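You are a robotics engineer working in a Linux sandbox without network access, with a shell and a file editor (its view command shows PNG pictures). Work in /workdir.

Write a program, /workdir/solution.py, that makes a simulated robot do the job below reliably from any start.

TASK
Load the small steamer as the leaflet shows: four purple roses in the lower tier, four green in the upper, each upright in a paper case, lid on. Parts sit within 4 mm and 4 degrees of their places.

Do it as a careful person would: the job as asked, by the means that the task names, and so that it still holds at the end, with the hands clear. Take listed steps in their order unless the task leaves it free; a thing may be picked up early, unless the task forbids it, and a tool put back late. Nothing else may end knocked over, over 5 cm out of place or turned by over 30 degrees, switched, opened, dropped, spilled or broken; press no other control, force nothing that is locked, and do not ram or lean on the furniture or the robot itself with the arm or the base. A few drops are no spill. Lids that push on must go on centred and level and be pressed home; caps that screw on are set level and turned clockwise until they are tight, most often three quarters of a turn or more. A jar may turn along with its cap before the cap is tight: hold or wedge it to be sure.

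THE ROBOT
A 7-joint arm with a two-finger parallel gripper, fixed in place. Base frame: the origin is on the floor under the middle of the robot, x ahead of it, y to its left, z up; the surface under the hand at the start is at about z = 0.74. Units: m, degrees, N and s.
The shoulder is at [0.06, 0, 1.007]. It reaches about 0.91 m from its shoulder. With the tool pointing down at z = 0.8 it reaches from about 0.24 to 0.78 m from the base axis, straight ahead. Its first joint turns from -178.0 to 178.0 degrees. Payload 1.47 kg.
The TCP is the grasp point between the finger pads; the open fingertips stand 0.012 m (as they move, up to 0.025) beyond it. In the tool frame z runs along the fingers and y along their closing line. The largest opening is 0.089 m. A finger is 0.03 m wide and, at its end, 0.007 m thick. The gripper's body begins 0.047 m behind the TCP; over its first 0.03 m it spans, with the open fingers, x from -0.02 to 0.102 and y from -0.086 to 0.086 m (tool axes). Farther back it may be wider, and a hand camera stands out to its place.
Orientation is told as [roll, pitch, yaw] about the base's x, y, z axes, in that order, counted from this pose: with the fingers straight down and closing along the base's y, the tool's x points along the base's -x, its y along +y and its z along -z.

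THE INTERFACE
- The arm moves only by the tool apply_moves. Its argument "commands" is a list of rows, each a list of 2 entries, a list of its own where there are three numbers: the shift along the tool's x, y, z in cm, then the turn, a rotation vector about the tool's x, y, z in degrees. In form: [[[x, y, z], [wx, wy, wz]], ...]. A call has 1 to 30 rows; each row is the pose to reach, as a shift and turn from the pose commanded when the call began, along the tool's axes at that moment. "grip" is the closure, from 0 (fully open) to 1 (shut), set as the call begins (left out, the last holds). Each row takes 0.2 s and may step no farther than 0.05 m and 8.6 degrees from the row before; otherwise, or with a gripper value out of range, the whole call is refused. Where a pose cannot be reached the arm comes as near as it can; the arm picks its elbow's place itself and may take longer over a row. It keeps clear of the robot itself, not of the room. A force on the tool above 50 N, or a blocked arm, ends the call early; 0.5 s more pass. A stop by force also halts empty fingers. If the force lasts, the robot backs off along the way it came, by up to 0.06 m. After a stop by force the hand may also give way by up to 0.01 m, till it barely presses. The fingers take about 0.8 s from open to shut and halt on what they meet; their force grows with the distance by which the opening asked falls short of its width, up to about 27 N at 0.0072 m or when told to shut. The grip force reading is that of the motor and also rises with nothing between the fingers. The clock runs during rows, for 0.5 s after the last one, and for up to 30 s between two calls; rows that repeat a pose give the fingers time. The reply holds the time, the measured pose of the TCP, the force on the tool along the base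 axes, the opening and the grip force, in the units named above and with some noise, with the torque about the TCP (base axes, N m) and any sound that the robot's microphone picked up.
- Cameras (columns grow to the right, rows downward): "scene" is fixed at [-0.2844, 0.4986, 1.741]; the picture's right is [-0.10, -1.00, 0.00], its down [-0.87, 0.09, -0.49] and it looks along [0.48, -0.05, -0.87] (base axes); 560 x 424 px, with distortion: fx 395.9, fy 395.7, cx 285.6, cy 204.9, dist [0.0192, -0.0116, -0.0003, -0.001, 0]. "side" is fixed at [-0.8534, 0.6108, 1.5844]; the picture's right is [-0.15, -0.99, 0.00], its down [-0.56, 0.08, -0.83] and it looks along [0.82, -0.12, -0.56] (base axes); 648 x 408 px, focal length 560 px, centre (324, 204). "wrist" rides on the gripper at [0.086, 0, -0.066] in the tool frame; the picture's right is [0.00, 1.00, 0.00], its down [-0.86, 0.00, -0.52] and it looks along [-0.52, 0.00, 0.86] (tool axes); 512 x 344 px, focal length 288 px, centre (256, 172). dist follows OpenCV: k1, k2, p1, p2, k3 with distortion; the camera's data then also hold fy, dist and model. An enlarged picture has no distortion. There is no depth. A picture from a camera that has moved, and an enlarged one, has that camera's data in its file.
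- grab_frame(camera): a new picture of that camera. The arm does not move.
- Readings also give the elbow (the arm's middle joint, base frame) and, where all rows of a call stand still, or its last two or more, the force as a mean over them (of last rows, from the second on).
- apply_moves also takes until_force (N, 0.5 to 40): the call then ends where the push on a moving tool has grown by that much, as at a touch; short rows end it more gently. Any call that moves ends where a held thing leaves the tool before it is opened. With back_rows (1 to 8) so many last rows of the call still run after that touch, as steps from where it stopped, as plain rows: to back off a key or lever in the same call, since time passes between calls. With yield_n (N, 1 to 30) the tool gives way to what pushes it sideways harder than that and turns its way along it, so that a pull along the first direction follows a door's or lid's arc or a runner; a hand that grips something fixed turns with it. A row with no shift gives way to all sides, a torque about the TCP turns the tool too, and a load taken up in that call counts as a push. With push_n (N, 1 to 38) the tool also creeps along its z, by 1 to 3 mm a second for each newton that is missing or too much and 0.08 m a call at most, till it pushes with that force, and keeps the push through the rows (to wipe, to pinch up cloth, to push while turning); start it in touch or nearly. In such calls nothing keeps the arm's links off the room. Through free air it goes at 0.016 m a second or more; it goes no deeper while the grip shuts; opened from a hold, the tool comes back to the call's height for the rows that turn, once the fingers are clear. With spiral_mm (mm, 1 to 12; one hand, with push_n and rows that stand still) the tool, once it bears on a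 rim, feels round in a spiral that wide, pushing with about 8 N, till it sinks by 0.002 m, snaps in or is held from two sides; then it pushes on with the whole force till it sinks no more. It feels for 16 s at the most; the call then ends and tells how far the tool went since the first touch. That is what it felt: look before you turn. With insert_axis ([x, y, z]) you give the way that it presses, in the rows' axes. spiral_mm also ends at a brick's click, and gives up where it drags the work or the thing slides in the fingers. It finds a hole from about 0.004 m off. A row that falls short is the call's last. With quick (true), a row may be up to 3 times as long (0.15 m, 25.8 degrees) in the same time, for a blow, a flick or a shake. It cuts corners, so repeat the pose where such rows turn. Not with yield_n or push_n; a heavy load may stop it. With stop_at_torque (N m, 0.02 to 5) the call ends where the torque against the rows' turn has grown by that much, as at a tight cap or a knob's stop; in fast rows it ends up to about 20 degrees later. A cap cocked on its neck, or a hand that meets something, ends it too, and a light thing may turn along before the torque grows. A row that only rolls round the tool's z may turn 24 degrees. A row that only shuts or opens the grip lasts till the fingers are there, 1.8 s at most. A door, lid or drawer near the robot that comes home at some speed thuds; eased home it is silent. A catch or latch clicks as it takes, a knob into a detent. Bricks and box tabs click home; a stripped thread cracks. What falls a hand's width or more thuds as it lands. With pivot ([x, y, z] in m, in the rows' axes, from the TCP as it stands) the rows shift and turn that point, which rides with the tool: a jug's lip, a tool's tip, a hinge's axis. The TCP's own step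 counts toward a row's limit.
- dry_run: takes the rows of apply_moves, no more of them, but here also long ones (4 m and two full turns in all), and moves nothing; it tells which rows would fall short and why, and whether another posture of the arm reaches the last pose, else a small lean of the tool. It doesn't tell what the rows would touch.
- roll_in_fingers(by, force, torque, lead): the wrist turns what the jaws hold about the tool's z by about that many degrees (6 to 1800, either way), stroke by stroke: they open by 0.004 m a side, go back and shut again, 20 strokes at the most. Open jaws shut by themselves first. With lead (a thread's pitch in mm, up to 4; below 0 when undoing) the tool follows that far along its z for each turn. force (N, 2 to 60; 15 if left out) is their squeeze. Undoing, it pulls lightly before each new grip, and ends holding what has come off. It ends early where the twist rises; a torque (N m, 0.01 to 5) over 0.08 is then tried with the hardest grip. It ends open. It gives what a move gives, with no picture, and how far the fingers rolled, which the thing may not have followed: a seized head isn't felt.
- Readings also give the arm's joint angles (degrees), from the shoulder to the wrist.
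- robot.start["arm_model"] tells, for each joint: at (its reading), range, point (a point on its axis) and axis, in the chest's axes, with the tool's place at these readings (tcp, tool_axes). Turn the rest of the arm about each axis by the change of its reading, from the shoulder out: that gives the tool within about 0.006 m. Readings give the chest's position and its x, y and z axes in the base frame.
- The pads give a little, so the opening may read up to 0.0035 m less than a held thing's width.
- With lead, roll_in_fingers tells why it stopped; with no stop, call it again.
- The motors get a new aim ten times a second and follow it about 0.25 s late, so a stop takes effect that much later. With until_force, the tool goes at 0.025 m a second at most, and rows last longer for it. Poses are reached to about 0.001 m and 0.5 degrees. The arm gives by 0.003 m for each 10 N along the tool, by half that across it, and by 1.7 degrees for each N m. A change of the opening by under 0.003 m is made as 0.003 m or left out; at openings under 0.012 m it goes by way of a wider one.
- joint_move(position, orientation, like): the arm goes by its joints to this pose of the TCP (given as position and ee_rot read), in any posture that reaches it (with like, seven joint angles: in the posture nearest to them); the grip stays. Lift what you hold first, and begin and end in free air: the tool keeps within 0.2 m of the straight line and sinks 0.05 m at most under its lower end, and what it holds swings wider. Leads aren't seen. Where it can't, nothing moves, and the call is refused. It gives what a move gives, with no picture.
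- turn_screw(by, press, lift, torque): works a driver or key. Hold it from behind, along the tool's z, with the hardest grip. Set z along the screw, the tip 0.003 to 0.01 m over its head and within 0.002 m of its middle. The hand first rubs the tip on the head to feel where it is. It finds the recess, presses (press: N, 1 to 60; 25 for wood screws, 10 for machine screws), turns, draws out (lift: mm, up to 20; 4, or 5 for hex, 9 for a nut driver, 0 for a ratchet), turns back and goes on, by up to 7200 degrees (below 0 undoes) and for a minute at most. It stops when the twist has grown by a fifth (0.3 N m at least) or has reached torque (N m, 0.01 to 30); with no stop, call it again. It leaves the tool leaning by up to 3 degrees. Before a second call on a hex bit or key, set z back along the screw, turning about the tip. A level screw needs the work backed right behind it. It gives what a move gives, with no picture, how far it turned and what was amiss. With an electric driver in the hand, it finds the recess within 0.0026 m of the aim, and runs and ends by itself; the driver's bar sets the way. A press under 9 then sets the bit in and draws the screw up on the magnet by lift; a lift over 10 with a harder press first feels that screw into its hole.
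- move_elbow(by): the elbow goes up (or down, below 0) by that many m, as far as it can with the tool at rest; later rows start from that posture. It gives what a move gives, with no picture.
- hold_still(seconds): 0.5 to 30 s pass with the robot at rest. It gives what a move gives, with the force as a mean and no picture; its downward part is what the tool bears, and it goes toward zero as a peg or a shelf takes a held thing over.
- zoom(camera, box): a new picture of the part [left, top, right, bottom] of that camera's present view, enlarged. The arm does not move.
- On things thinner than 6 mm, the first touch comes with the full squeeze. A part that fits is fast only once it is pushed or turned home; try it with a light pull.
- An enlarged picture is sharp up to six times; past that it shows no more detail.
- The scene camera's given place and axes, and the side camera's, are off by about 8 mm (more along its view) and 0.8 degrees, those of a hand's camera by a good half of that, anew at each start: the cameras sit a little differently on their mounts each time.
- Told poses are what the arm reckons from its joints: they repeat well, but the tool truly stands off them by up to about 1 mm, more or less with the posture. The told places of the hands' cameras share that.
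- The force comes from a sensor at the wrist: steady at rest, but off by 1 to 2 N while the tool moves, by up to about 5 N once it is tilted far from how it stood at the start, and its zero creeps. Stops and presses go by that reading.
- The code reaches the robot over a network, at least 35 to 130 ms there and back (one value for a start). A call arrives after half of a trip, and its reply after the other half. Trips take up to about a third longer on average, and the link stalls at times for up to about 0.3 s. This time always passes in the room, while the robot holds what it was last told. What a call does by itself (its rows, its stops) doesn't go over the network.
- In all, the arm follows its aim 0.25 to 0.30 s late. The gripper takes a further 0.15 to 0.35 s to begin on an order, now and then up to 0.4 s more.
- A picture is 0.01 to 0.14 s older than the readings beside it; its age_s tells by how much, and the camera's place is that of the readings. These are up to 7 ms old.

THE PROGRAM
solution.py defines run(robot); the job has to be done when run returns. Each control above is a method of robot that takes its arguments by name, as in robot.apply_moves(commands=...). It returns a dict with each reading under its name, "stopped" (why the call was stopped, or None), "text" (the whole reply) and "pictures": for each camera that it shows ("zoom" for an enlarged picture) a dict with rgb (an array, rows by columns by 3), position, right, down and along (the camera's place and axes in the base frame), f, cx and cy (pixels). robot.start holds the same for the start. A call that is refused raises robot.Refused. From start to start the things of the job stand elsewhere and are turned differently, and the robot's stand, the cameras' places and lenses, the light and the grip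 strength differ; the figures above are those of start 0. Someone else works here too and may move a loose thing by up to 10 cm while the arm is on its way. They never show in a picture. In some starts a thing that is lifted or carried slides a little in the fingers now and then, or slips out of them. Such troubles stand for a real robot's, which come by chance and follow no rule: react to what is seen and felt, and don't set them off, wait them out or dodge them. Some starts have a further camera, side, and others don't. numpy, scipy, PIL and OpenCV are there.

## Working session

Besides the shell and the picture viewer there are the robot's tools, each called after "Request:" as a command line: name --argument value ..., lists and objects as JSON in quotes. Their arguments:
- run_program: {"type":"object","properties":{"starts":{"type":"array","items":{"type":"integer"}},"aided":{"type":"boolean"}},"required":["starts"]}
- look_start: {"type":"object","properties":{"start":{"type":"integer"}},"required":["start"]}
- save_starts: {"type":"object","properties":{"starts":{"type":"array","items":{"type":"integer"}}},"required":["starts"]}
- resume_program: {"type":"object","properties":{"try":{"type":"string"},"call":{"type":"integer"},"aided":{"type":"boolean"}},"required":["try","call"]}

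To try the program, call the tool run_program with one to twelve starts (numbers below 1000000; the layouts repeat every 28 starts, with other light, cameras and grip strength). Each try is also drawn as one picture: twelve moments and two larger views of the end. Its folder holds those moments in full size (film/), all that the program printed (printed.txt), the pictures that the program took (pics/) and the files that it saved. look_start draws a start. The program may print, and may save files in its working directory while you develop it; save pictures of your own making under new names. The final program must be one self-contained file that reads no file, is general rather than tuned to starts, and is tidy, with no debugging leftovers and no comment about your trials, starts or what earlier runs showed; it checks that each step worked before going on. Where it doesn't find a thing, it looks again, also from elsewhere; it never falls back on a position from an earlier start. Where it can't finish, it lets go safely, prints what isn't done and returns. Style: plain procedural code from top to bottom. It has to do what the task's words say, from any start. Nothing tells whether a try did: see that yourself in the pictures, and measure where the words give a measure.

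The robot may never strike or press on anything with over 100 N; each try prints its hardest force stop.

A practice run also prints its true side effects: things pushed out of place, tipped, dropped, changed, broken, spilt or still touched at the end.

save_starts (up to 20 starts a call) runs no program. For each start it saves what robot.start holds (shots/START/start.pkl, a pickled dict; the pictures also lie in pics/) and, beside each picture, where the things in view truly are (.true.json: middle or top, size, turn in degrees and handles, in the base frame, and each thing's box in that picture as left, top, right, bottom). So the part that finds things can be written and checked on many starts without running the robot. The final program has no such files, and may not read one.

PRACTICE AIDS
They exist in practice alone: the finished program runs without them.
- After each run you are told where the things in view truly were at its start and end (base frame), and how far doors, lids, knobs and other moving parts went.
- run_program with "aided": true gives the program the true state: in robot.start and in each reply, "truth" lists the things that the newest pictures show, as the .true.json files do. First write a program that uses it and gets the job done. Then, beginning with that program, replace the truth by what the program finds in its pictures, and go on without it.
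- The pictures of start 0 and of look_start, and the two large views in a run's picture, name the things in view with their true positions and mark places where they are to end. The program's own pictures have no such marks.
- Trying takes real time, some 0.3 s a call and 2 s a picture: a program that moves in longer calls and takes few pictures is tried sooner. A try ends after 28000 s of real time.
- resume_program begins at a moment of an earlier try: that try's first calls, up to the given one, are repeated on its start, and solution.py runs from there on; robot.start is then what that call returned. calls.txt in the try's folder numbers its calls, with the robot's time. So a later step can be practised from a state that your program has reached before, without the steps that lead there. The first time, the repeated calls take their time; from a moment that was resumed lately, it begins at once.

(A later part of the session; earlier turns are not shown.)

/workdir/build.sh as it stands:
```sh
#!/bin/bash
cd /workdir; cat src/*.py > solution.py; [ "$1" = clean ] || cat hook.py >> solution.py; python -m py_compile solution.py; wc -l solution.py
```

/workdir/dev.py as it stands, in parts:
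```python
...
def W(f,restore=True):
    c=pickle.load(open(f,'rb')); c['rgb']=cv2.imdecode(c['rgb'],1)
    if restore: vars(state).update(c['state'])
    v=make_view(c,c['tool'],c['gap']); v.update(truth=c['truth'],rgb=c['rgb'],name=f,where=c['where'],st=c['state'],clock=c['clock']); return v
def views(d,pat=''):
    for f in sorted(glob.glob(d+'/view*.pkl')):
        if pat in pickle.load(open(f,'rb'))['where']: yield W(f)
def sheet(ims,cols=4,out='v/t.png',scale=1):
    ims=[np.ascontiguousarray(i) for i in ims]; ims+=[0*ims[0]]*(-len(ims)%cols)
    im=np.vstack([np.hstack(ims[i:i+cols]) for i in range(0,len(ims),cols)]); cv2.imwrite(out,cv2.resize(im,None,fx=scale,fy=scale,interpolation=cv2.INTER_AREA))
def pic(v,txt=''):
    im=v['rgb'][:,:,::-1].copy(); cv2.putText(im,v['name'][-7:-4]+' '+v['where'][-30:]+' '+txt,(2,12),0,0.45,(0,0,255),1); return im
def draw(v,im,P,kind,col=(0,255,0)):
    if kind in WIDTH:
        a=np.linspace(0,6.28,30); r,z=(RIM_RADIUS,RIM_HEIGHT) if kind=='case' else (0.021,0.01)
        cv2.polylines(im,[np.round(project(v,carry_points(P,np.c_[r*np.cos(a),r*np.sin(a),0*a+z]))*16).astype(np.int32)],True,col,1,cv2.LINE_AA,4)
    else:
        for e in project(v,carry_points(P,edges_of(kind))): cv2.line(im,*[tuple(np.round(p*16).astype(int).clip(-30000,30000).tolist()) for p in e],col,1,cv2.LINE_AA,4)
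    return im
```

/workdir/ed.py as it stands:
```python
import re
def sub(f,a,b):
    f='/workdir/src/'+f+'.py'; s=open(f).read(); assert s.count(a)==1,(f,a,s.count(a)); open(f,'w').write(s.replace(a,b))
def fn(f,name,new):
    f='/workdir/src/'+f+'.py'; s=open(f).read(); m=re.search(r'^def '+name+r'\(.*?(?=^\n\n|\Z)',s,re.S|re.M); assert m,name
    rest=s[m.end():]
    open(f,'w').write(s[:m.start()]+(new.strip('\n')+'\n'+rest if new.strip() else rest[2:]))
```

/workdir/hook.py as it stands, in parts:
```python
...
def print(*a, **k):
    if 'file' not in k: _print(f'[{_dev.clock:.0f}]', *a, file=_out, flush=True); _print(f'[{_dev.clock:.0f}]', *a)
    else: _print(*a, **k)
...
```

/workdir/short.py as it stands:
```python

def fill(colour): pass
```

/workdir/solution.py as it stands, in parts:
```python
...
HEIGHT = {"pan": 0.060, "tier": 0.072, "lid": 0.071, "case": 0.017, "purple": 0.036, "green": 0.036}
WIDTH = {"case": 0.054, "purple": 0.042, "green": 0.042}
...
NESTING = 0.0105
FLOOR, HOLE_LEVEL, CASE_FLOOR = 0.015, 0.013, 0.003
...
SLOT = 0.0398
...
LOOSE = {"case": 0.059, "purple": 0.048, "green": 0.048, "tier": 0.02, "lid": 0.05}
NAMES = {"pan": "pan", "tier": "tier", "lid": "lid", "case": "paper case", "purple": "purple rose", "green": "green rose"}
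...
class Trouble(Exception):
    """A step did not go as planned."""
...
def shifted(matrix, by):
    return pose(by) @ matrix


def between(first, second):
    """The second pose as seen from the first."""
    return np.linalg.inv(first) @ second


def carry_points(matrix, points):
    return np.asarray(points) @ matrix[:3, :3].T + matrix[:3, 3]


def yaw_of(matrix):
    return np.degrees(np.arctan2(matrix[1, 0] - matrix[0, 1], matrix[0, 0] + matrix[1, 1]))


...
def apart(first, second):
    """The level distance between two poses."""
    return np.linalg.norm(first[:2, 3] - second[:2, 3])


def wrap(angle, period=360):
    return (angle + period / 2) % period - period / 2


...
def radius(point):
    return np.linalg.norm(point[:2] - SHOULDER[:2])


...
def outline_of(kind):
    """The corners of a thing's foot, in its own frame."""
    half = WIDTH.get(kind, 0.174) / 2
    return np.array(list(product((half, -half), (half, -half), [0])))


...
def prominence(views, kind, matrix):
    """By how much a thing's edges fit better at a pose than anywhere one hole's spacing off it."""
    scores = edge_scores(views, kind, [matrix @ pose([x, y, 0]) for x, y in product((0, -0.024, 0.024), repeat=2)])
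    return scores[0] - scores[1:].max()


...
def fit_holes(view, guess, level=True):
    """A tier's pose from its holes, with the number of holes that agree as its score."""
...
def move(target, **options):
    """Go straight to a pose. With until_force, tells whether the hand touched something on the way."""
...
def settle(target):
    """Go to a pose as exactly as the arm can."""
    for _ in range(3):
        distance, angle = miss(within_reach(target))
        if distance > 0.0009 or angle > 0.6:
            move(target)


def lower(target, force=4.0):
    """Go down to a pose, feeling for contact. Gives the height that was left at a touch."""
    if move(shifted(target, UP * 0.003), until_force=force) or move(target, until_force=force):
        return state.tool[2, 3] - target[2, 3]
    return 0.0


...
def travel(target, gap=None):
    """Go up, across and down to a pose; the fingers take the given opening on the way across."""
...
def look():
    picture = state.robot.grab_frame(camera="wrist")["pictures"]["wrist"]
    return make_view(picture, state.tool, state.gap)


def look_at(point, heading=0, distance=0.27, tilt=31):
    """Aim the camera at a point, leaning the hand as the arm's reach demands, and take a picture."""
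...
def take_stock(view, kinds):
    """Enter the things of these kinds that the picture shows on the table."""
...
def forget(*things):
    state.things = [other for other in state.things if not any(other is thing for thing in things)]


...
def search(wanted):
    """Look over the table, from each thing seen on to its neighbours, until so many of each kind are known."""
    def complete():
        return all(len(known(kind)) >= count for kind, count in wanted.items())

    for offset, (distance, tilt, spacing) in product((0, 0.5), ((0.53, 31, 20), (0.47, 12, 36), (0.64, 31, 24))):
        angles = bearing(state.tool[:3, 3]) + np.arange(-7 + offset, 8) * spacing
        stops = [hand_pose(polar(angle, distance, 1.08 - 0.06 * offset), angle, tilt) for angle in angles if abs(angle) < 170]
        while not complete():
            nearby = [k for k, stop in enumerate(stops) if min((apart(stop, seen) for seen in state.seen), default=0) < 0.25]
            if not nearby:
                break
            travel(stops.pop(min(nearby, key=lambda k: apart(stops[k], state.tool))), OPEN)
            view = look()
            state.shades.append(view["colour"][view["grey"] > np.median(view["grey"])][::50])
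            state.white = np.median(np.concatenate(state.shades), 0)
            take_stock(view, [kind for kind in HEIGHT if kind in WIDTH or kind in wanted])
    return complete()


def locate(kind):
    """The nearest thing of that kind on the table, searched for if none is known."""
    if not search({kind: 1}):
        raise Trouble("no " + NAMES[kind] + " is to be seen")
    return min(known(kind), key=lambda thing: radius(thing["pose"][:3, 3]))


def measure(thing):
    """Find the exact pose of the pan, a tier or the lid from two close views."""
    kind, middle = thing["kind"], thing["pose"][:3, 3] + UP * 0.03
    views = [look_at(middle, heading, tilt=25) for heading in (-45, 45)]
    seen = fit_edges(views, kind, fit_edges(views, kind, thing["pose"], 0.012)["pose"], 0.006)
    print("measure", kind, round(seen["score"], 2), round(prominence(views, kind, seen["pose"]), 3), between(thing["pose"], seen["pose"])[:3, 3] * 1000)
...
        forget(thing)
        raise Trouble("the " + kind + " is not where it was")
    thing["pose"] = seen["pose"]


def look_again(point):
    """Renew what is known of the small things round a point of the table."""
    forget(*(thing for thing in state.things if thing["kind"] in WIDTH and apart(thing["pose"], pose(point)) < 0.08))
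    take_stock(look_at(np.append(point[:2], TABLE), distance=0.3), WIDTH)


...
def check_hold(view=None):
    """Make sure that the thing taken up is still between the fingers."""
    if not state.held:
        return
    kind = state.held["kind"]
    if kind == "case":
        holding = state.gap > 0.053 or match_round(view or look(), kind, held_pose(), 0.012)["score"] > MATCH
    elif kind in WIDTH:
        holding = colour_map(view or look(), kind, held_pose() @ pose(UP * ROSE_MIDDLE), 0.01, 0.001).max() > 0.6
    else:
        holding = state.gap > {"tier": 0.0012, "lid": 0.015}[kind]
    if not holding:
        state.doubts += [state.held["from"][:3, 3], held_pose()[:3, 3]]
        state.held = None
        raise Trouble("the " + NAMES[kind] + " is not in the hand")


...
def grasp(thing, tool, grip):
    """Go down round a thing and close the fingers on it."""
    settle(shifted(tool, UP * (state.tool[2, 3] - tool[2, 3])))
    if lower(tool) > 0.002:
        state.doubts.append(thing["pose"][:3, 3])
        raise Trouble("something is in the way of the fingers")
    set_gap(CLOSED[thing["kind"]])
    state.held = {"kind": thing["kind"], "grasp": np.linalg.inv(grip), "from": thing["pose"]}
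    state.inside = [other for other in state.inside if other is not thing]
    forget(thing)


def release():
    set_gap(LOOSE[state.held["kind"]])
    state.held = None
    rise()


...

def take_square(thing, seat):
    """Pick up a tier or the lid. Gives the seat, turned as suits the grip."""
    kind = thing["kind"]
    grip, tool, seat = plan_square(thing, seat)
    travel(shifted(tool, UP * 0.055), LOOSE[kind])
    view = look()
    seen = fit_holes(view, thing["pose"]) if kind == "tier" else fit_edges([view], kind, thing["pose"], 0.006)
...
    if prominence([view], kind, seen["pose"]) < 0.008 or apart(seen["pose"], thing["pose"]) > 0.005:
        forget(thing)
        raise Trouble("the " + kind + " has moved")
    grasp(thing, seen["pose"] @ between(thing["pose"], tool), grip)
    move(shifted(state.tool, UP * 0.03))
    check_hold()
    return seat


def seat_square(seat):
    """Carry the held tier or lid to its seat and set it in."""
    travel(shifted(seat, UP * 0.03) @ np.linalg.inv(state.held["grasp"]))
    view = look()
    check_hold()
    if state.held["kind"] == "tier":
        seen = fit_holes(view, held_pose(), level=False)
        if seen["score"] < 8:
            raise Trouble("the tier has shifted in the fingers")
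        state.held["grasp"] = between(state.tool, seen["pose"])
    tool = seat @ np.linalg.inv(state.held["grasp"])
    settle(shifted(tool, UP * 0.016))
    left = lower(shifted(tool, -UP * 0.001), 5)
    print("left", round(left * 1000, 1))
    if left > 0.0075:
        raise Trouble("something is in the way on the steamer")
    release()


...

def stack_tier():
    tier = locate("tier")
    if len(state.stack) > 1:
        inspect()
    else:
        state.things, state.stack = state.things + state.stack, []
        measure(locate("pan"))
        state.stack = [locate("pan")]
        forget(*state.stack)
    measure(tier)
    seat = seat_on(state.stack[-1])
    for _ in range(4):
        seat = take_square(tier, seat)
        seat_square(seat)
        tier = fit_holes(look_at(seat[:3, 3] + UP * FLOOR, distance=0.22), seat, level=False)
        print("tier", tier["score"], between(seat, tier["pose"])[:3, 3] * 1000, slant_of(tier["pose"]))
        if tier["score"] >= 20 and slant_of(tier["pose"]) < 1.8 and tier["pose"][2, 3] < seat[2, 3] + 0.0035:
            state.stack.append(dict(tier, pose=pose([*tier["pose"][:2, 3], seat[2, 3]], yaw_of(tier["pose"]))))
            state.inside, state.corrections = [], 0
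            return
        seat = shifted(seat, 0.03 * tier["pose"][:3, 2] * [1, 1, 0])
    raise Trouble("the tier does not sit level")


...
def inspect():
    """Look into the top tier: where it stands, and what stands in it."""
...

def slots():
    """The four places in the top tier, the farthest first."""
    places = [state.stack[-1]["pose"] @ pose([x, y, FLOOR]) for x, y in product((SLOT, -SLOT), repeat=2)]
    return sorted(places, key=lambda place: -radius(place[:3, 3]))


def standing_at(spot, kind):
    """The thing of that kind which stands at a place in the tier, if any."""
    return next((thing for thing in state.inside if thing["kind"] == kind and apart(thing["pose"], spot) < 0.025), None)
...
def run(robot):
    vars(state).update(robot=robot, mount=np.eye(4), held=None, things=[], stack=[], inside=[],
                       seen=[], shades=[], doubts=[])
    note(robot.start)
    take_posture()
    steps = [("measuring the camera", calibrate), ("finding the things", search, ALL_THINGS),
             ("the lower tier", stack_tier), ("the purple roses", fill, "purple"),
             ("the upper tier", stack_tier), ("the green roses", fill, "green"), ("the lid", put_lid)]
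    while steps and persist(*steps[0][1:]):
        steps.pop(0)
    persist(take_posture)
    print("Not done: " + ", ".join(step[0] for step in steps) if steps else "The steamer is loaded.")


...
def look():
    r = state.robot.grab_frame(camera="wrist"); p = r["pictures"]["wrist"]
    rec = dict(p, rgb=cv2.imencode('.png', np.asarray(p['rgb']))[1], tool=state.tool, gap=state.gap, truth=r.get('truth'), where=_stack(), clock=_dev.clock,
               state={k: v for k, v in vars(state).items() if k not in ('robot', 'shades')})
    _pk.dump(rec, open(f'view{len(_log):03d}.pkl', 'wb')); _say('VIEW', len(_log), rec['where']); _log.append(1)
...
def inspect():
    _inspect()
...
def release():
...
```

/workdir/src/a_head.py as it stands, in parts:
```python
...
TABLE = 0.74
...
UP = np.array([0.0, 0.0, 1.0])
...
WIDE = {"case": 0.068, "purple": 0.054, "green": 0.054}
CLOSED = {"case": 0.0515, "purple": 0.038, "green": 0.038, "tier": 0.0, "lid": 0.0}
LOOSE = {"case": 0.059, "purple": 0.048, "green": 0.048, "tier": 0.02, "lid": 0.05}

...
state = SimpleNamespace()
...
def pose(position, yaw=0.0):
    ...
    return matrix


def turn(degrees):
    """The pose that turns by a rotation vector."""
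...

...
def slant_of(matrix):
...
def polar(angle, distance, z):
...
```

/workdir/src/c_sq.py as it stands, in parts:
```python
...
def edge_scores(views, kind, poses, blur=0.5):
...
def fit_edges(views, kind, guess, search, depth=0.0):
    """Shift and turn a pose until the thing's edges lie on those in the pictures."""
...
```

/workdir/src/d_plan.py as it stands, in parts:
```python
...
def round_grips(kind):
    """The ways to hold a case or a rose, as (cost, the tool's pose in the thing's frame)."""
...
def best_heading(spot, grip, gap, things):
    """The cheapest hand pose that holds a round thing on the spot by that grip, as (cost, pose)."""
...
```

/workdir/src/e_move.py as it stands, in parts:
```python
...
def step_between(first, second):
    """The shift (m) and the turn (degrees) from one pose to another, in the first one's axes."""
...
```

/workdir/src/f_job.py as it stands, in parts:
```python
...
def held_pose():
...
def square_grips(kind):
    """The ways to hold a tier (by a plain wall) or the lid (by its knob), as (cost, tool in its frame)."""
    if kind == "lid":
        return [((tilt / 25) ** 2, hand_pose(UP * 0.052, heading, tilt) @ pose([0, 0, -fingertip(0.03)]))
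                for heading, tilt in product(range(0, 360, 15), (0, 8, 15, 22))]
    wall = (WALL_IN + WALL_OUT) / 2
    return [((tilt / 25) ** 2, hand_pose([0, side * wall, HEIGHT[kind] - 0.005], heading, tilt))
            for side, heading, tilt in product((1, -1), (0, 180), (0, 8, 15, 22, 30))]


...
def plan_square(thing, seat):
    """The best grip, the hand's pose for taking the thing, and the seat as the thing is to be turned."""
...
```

```bash
cd /workdir && cat > t9.py <<'E'
from dev import *
from scipy.optimize import minimize
ims=[]
for d in sorted(glob.glob('runs/023*')):
    fs=sorted(glob.glob(d+'/view*.pkl'))
    for i,f in enumerate(fs):
        c=pickle.load(open(f,'rb'))
        if c['where'].endswith('put_lid/seat_square'):
            v=W(f); state.tool=v['tool']; P=held_pose(); K=pose(UP*0.06)
            def M(x): return P@K@pose(x[:3]/1000)@turn(x[3:])@np.linalg.inv(K)
            x=np.zeros(6)
            for blur in (2.0,1.2,0.6):
                x=minimize(lambda x:-edge_scores([v],'lid',[M(x)],blur)[0],x,method='Powell',options=dict(xtol=0.03,ftol=1e-4)).x
            s=fit_edges([v],'lid',P,0.006)
            print(d[-7:],f[-7:-4],edge_scores([v],'lid',[P,M(x)]),x,'flat fit',round(s['score'],2),*step_between(P,s['pose'])*np.array([[1000],[1]]),'tilt',round(slant_of(state.held['grasp'])))
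            ims.append(draw(v,pic(v),P,'lid'))
sheet(ims,3)
E
python t9.py
```

```text
start10 036 [0.18 0.29] [ 1.61 -2.58 -0.54  0.84  0.97  0.28] flat fit 0.23 [ 0.96 -1.65  0.  ] [-0.   -0.    0.21] tilt 0
start12 029 [0.15 0.29] [ 1.46  0.47 -1.22 -0.42 -1.08 -0.07] flat fit 0.31 [ 2.35 -0.83  0.  ] [ 0.   -0.   -0.09] tilt 0
_start6 030 [0.18 0.27] [ 0.38 -1.08 -1.67  0.37  1.26  0.31] flat fit 0.26 [ 0.99 -1.44  0.  ] [-0.  -0.  -0.5] tilt 0
_start7 031 [0.15 0.32] [ 0.34 -2.73 -1.96  1.03 -0.56 -3.4 ] flat fit 0.22 [-0.13 -0.84  0.  ] [-0.    0.   -3.47] tilt 8
_start7 036 [0.2  0.32] [ 1.09 -2.26 -1.17  0.65  0.18  0.05] flat fit 0.25 [ 1.38 -1.19  0.  ] [ 0.  -0.   0.9] tilt 8
_start9 052 [0.21 0.31] [ 0.39 -1.97 -0.72  0.64  0.18  0.45] flat fit 0.28 [ 0.45 -1.15 -0.  ] [ 0.   -0.    0.36] tilt 8
```

View /workdir/v/t.png

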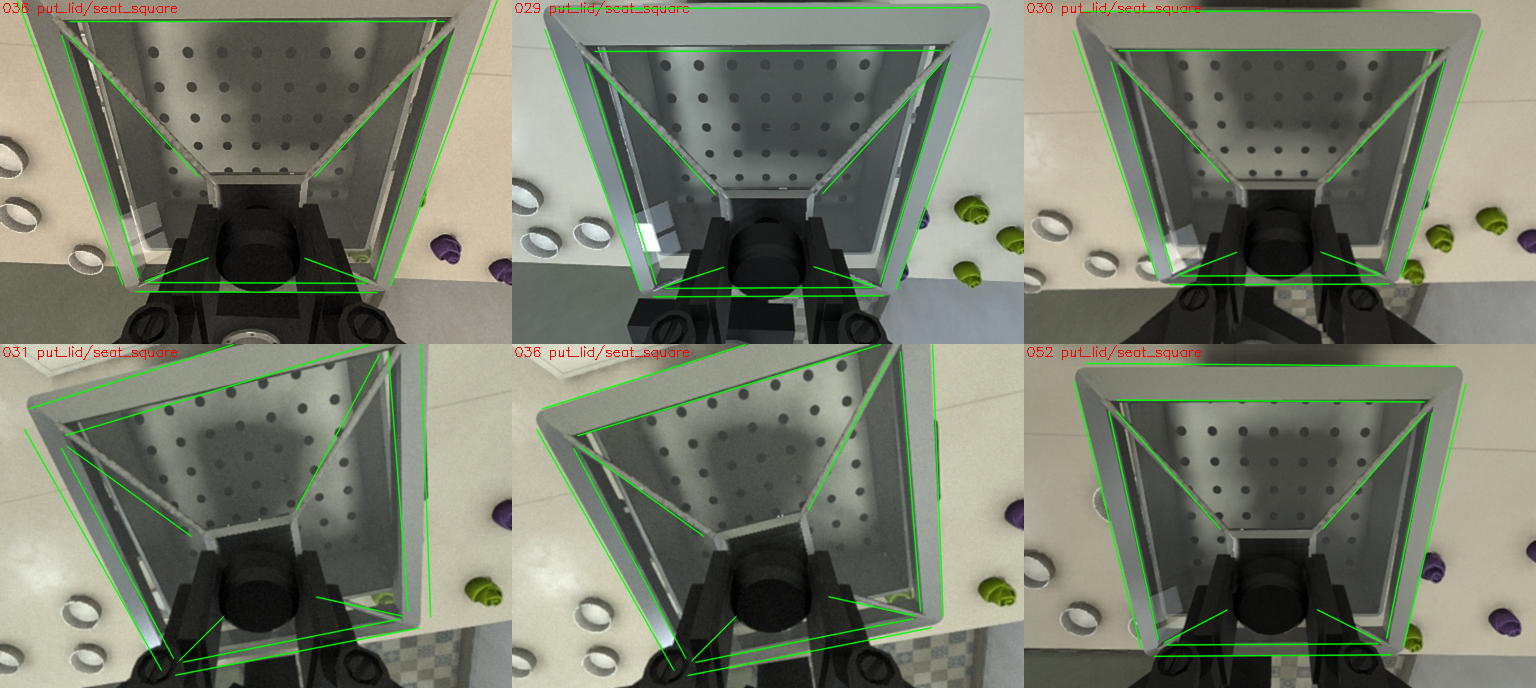

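```bash
cd /workdir && python - <<'E'
from ed import *
sub('a_head','"tier": 0.02, "lid": 0.05}','"tier": 0.04, "lid": 0.05}')
sub('f_job','(0, 8, 15, 22, 30))]','(0, 8, 15, 22, 30, 38, 45))]')
E
cat > t9.py <<'E'
from dev import *
vars(state).update(things=[],stack=[],inside=[])
for r in (0.80,0.84,0.86,0.88,0.9,0.92,0.94):
    row=[]
    for yaw in (0,15,30,45,60,75,90):
        t={'kind':'tier','pose':pose(polar(0,r,TABLE),yaw)}
        try:
            g,tool,seat=plan_square(t,pose(polar(30,0.65,0.85),120)); row.append(f"{slant_of(g):3.0f}/{np.linalg.norm(step_between(t['pose']@g,tool)[1]):3.0f}")
        except Trouble: row.append('   -   ')
    print(r,*row)
for k in ('case','purple'):
  for r in (0.84,0.85,0.86,0.87,0.88):
    o=[(round(slant_of(g))) for c,g in round_grips(k) if best_heading(pose(polar(0,r,TABLE)),g,WIDE[k],[])[0]<np.inf]; print(k,r,o)
b=[]
for s in range(28):
    T=json.load(open(glob.glob(f'shots/{s}/**/*scene.true.json',recursive=True)[0])); T=T if isinstance(T,list) else T.get('things',T)
    P=[np.array(t.get('centre',t.get('middle'))) for t in T]; b.append((round(min(map(bearing,P))),round(max(map(bearing,P)))))
print(b)
E
python t9.py
```

```text
0.8  30/  0  22/  0  15/  0  15/  0  15/  0  15/  0   0/  2
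0.84  38/  1  30/  1  30/  0  30/  0  22/  4  15/  9   0/ 11
0.86  45/ 25  38/  0  38/  0  30/  4  30/  7  22/ 13   0/ 17
0.88    -       -     45/  0  38/  6  38/ 11  22/ 19   0/ 22
0.9    -       -       -     45/ 12  38/ 19    -       -   
0.92    -       -       -       -       -       -       -   
0.94    -       -       -       -       -       -       -   
case 0.84 [38, 44, 50]
case 0.85 [38, 44, 50]
case 0.86 [44, 50]
case 0.87 [50]
case 0.88 []
purple 0.84 [32, 38, 44, 50]
purple 0.85 [38, 44, 50]
purple 0.86 [44, 50]
purple 0.87 [50]
purple 0.88 []
[(-6, 95), (-39, 50), (3, 93), (-46, 56), (8, 98), (-15, 92), (-8, 92), (-10, 78), (-4, 91), (-6, 102), (-57, 53), (2, 93), (-49, 52), (-14, 100), (-16, 95), (1, 88), (-37, 54), (4, 95), (-8, 91), (-50, 54), (-45, 54), (2, 99), (-54, 53), (-42, 57), (6, 102), (-9, 84), (-7, 83), (-54, 57)]
```

```bash
cd /workdir && python - <<'E'
from ed import *
sub('e_move','((0.53, 31, 20), (0.47, 12, 36), (0.64, 31, 24))','((0.53, 31, 20), (0.64, 40, 22), (0.47, 12, 36))')
sub('e_move','abs(angle) < 170','abs(angle) < 125')
sub('e_move','''    if prominence(views, kind, seen["pose"]) < 0.1:
        forget(thing)
        raise Trouble("the " + kind + " is not where it was")
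''','''    if prominence(views, kind, seen["pose"]) < (0.1 if kind == "pan" else 0.06):
        raise lost(thing, "is not where it was")
''')
fn('e_move','look_again','''
def lost(thing, how):
    """Strike a thing off, to be looked for again where it was. Gives the trouble to raise."""
    forget(thing)
    state.doubts.append(thing)
    return Trouble(f"the {NAMES[thing['kind']]} {how}")


def look_again(thing):
    """Renew what is known of the table round the place where a thing was."""
    forget(*(other for other in state.things if other["kind"] in WIDTH and apart(other["pose"], thing["pose"]) < 0.08))
    view = look_at(np.append(thing["pose"][:2, 3], TABLE), distance=0.3 if thing["kind"] in WIDTH else 0.42)
    take_stock(view, {*WIDTH, thing["kind"]})
''')
sub('f_job','''        state.doubts += [state.held["from"][:3, 3], held_pose()[:3, 3]]
        state.held = None
        raise Trouble("the " + NAMES[kind] + " is not in the hand")''','''        thing, state.held = {"kind": kind, "pose": held_pose()}, None
        raise lost(thing, "is not in the hand")''')
sub('f_job','''        state.doubts.append(thing["pose"][:3, 3])
        raise Trouble("something is in the way of the fingers")''','''        raise lost(thing, "does not fit between the fingers")''')
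sub('f_job','''        state.doubts.append(thing["pose"][:3, 3])
        raise Trouble("the " + NAMES[kind] + " has moved")''','''        raise lost(thing, "has moved")''')
fn('f_job','take_square','''
def take_square(thing, seat):
    """Pick up a tier or the lid. Gives the seat, turned as suits the grip."""
    kind = thing["kind"]
    grip, tool, seat = plan_square(thing, seat)
    travel(shifted(tool, UP * 0.055), LOOSE[kind])
    view = look()
    seen = fit_holes(view, thing["pose"]) if kind == "tier" else fit_edges([view], kind, thing["pose"], 0.006)
    print("hover", kind, round(seen["score"], 2), round(prominence([view], kind, seen["pose"]), 3), between(thing["pose"], seen["pose"])[:3, 3] * 1000)
    plain = seen["score"] >= 15 if kind == "tier" else prominence([view], kind, seen["pose"]) > 0.05
    if not plain or deviation(thing["pose"], seen["pose"]) > 0.005:
        raise lost(thing, "has moved")
    grasp(thing, seen["pose"] @ between(thing["pose"], tool), grip)
    move(shifted(state.tool, UP * 0.03))
    check_hold()
    return seat


def measure_in_hand():
    """See how the tier or the lid now sits in the fingers: a tier may slide, the lid also turns with its knob."""
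    view, expected = look(), held_pose()
    check_hold()
    if state.held["kind"] == "tier":
        seen = fit_holes(view, expected, level=False)
        actual = seen["pose"] if seen["score"] >= 8 and deviation(expected, seen["pose"]) > 0.005 else expected
    else:
        turned = [expected @ pose([0, 0, 0], yaw) for yaw in np.arange(-15, 15.1, 0.5)]
        seen = fit_edges([view], "lid", turned[edge_scores([view], "lid", turned, 1.2).argmax()], 0.004, 0.01)
        actual = pose(expected[:3, 3], yaw_of(seen["pose"]))
        print("lid in hand", round(prominence([view], "lid", seen["pose"]), 3))
        if prominence([view], "lid", seen["pose"]) < 0.04 or deviation(actual, seen["pose"]) > 0.005:
            raise Trouble("the lid has slid in the fingers")
    print("in hand", round(seen["score"], 2), step_between(expected, seen["pose"])[0] * 1000, step_between(expected, seen["pose"])[1], round(deviation(expected, seen["pose"]) * 1000, 1))
    state.held["grasp"] = between(state.tool, actual)
''')
fn('f_job','seat_square','''
def seat_square(seat):
    """Carry the held tier or lid to its seat and set it in."""
    travel(shifted(seat, UP * 0.03) @ np.linalg.inv(state.held["grasp"]))
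    measure_in_hand()
    tool = seat @ np.linalg.inv(state.held["grasp"])
    if state.held["kind"] == "tier":
        # The hand springs toward the tier's middle as the weight comes off it.
        tool = shifted(tool, (tool - seat)[:3, 3] * [0.008, 0.008, 0])
    settle(shifted(tool, UP * 0.016))
    left = lower(shifted(tool, -UP * 0.001), 5)
    print("left", round(left * 1000, 1))
    if left > 0.0075:
        raise Trouble("something is in the way on the steamer")
    release()
''')
fn('f_job','seat_on','''
def measure_on_steamer(kind, seat):
    """The pose of the tier or lid that has been set on its seat."""
    if kind == "tier":
        seen = fit_holes(look_at(seat[:3, 3] + UP * FLOOR, distance=0.22), seat, level=False)
        plain = seen["score"] >= 20
    else:
        views = [look_at(seat[:3, 3] + UP * 0.02, heading, tilt=25) for heading in (-45, 45)]
        seen = fit_edges(views, kind, seat, 0.008, 0.012)
        plain = prominence(views, kind, seen["pose"]) > 0.04
        print("lid on", round(prominence(views, kind, seen["pose"]), 3))
    print("seated", kind, round(seen["score"], 2), step_between(seat, seen["pose"])[0] * 1000, step_between(seat, seen["pose"])[1], "world", (seen["pose"] - seat)[:2, 3] * 1000, "from pan", (seen["pose"] - state.stack[0]["pose"])[:2, 3] * 1000)
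    if not plain:
        raise lost(seen, "is not on the steamer")
    return seen


def stack_on(thing):
    """Set a tier or the lid on the steamer, and set it anew until it sits level and true."""
    pan, top = state.stack[0], state.stack[-1]
    seat = shifted(top["pose"], UP * (HEIGHT[top["kind"]] - NESTING) + (pan["pose"] - top["pose"])[:3, 3] * [0.5, 0.5, 0])
    measure(thing)
    for _ in range(4):
        seat = take_square(thing, seat)
        seat_square(seat)
        thing = measure_on_steamer(thing["kind"], seat)
        level = pose([*thing["pose"][:2, 3], seat[2, 3]], yaw_of(thing["pose"]))
        if deviation(level, thing["pose"]) < 0.0035 and apart(level, seat) < 0.003:
            state.stack.append(dict(thing, pose=level, offset=(level - pan["pose"])[:3, 3] * [1, 1, 0]))
            state.inside, state.corrections = [], 0
            return
        seat = shifted(seat, 0.03 * thing["pose"][:3, 2] * [1, 1, 0])
    raise Trouble("the " + thing["kind"] + " does not sit right")
''')
fn('f_job','stack_tier','''
def stack_lower_tier():
    state.things, state.stack = state.things + state.stack, []
    tier, pan = locate("tier"), locate("pan")
    measure(pan)
    forget(pan)
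    state.stack = [pan]
    stack_on(tier)
''')
fn('f_job','put_lid','''
def cover(kind):
    """Set the upper tier or the lid on the filled tier."""
    thing = locate(kind)
    inspect()
    stack_on(thing)
''')
sub('f_job','''("the lower tier", stack_tier), ("the purple roses", fill, "purple"),
             ("the upper tier", stack_tier), ("the green roses", fill, "green"), ("the lid", put_lid)]''','''("the lower tier", stack_lower_tier), ("the purple roses", fill, "purple"),
             ("the upper tier", cover, "tier"), ("the green roses", fill, "green"), ("the lid", cover, "lid")]''')
fn('f_job','slots','''
def slots():
    """The four places in the top tier, the farthest first, half way between its middle and the pan's."""
    tier = state.stack[-1]
    middle = shifted(tier["pose"], -tier["offset"] / 2)
    places = [middle @ pose([x, y, FLOOR]) for x, y in product((SLOT, -SLOT), repeat=2)]
    return sorted(places, key=lambda place: -radius(place[:3, 3]))
''')
sub('a_head','''def wrap(angle''','''def deviation(first, second):
    """How far a corner of the steamer's parts moves, at the most, from one pose to the other."""
    corners = outline_of("tier")
    return np.linalg.norm(carry_points(first, corners) - carry_points(second, corners), axis=1).max()


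def wrap(angle''')
E
grep -n "slant_of" src/*.py; ./build.sh; cat short.py >> solution.py
```

```text
src/a_head.py:88:def slant_of(matrix):
src/f_job.py:34:    print("hand", round(seen["score"], 2), between(held_pose(), seen["pose"])[:2, 3] * 1000, round(slant_of(state.held["grasp"])), file=_out)
1309 solution.py
```

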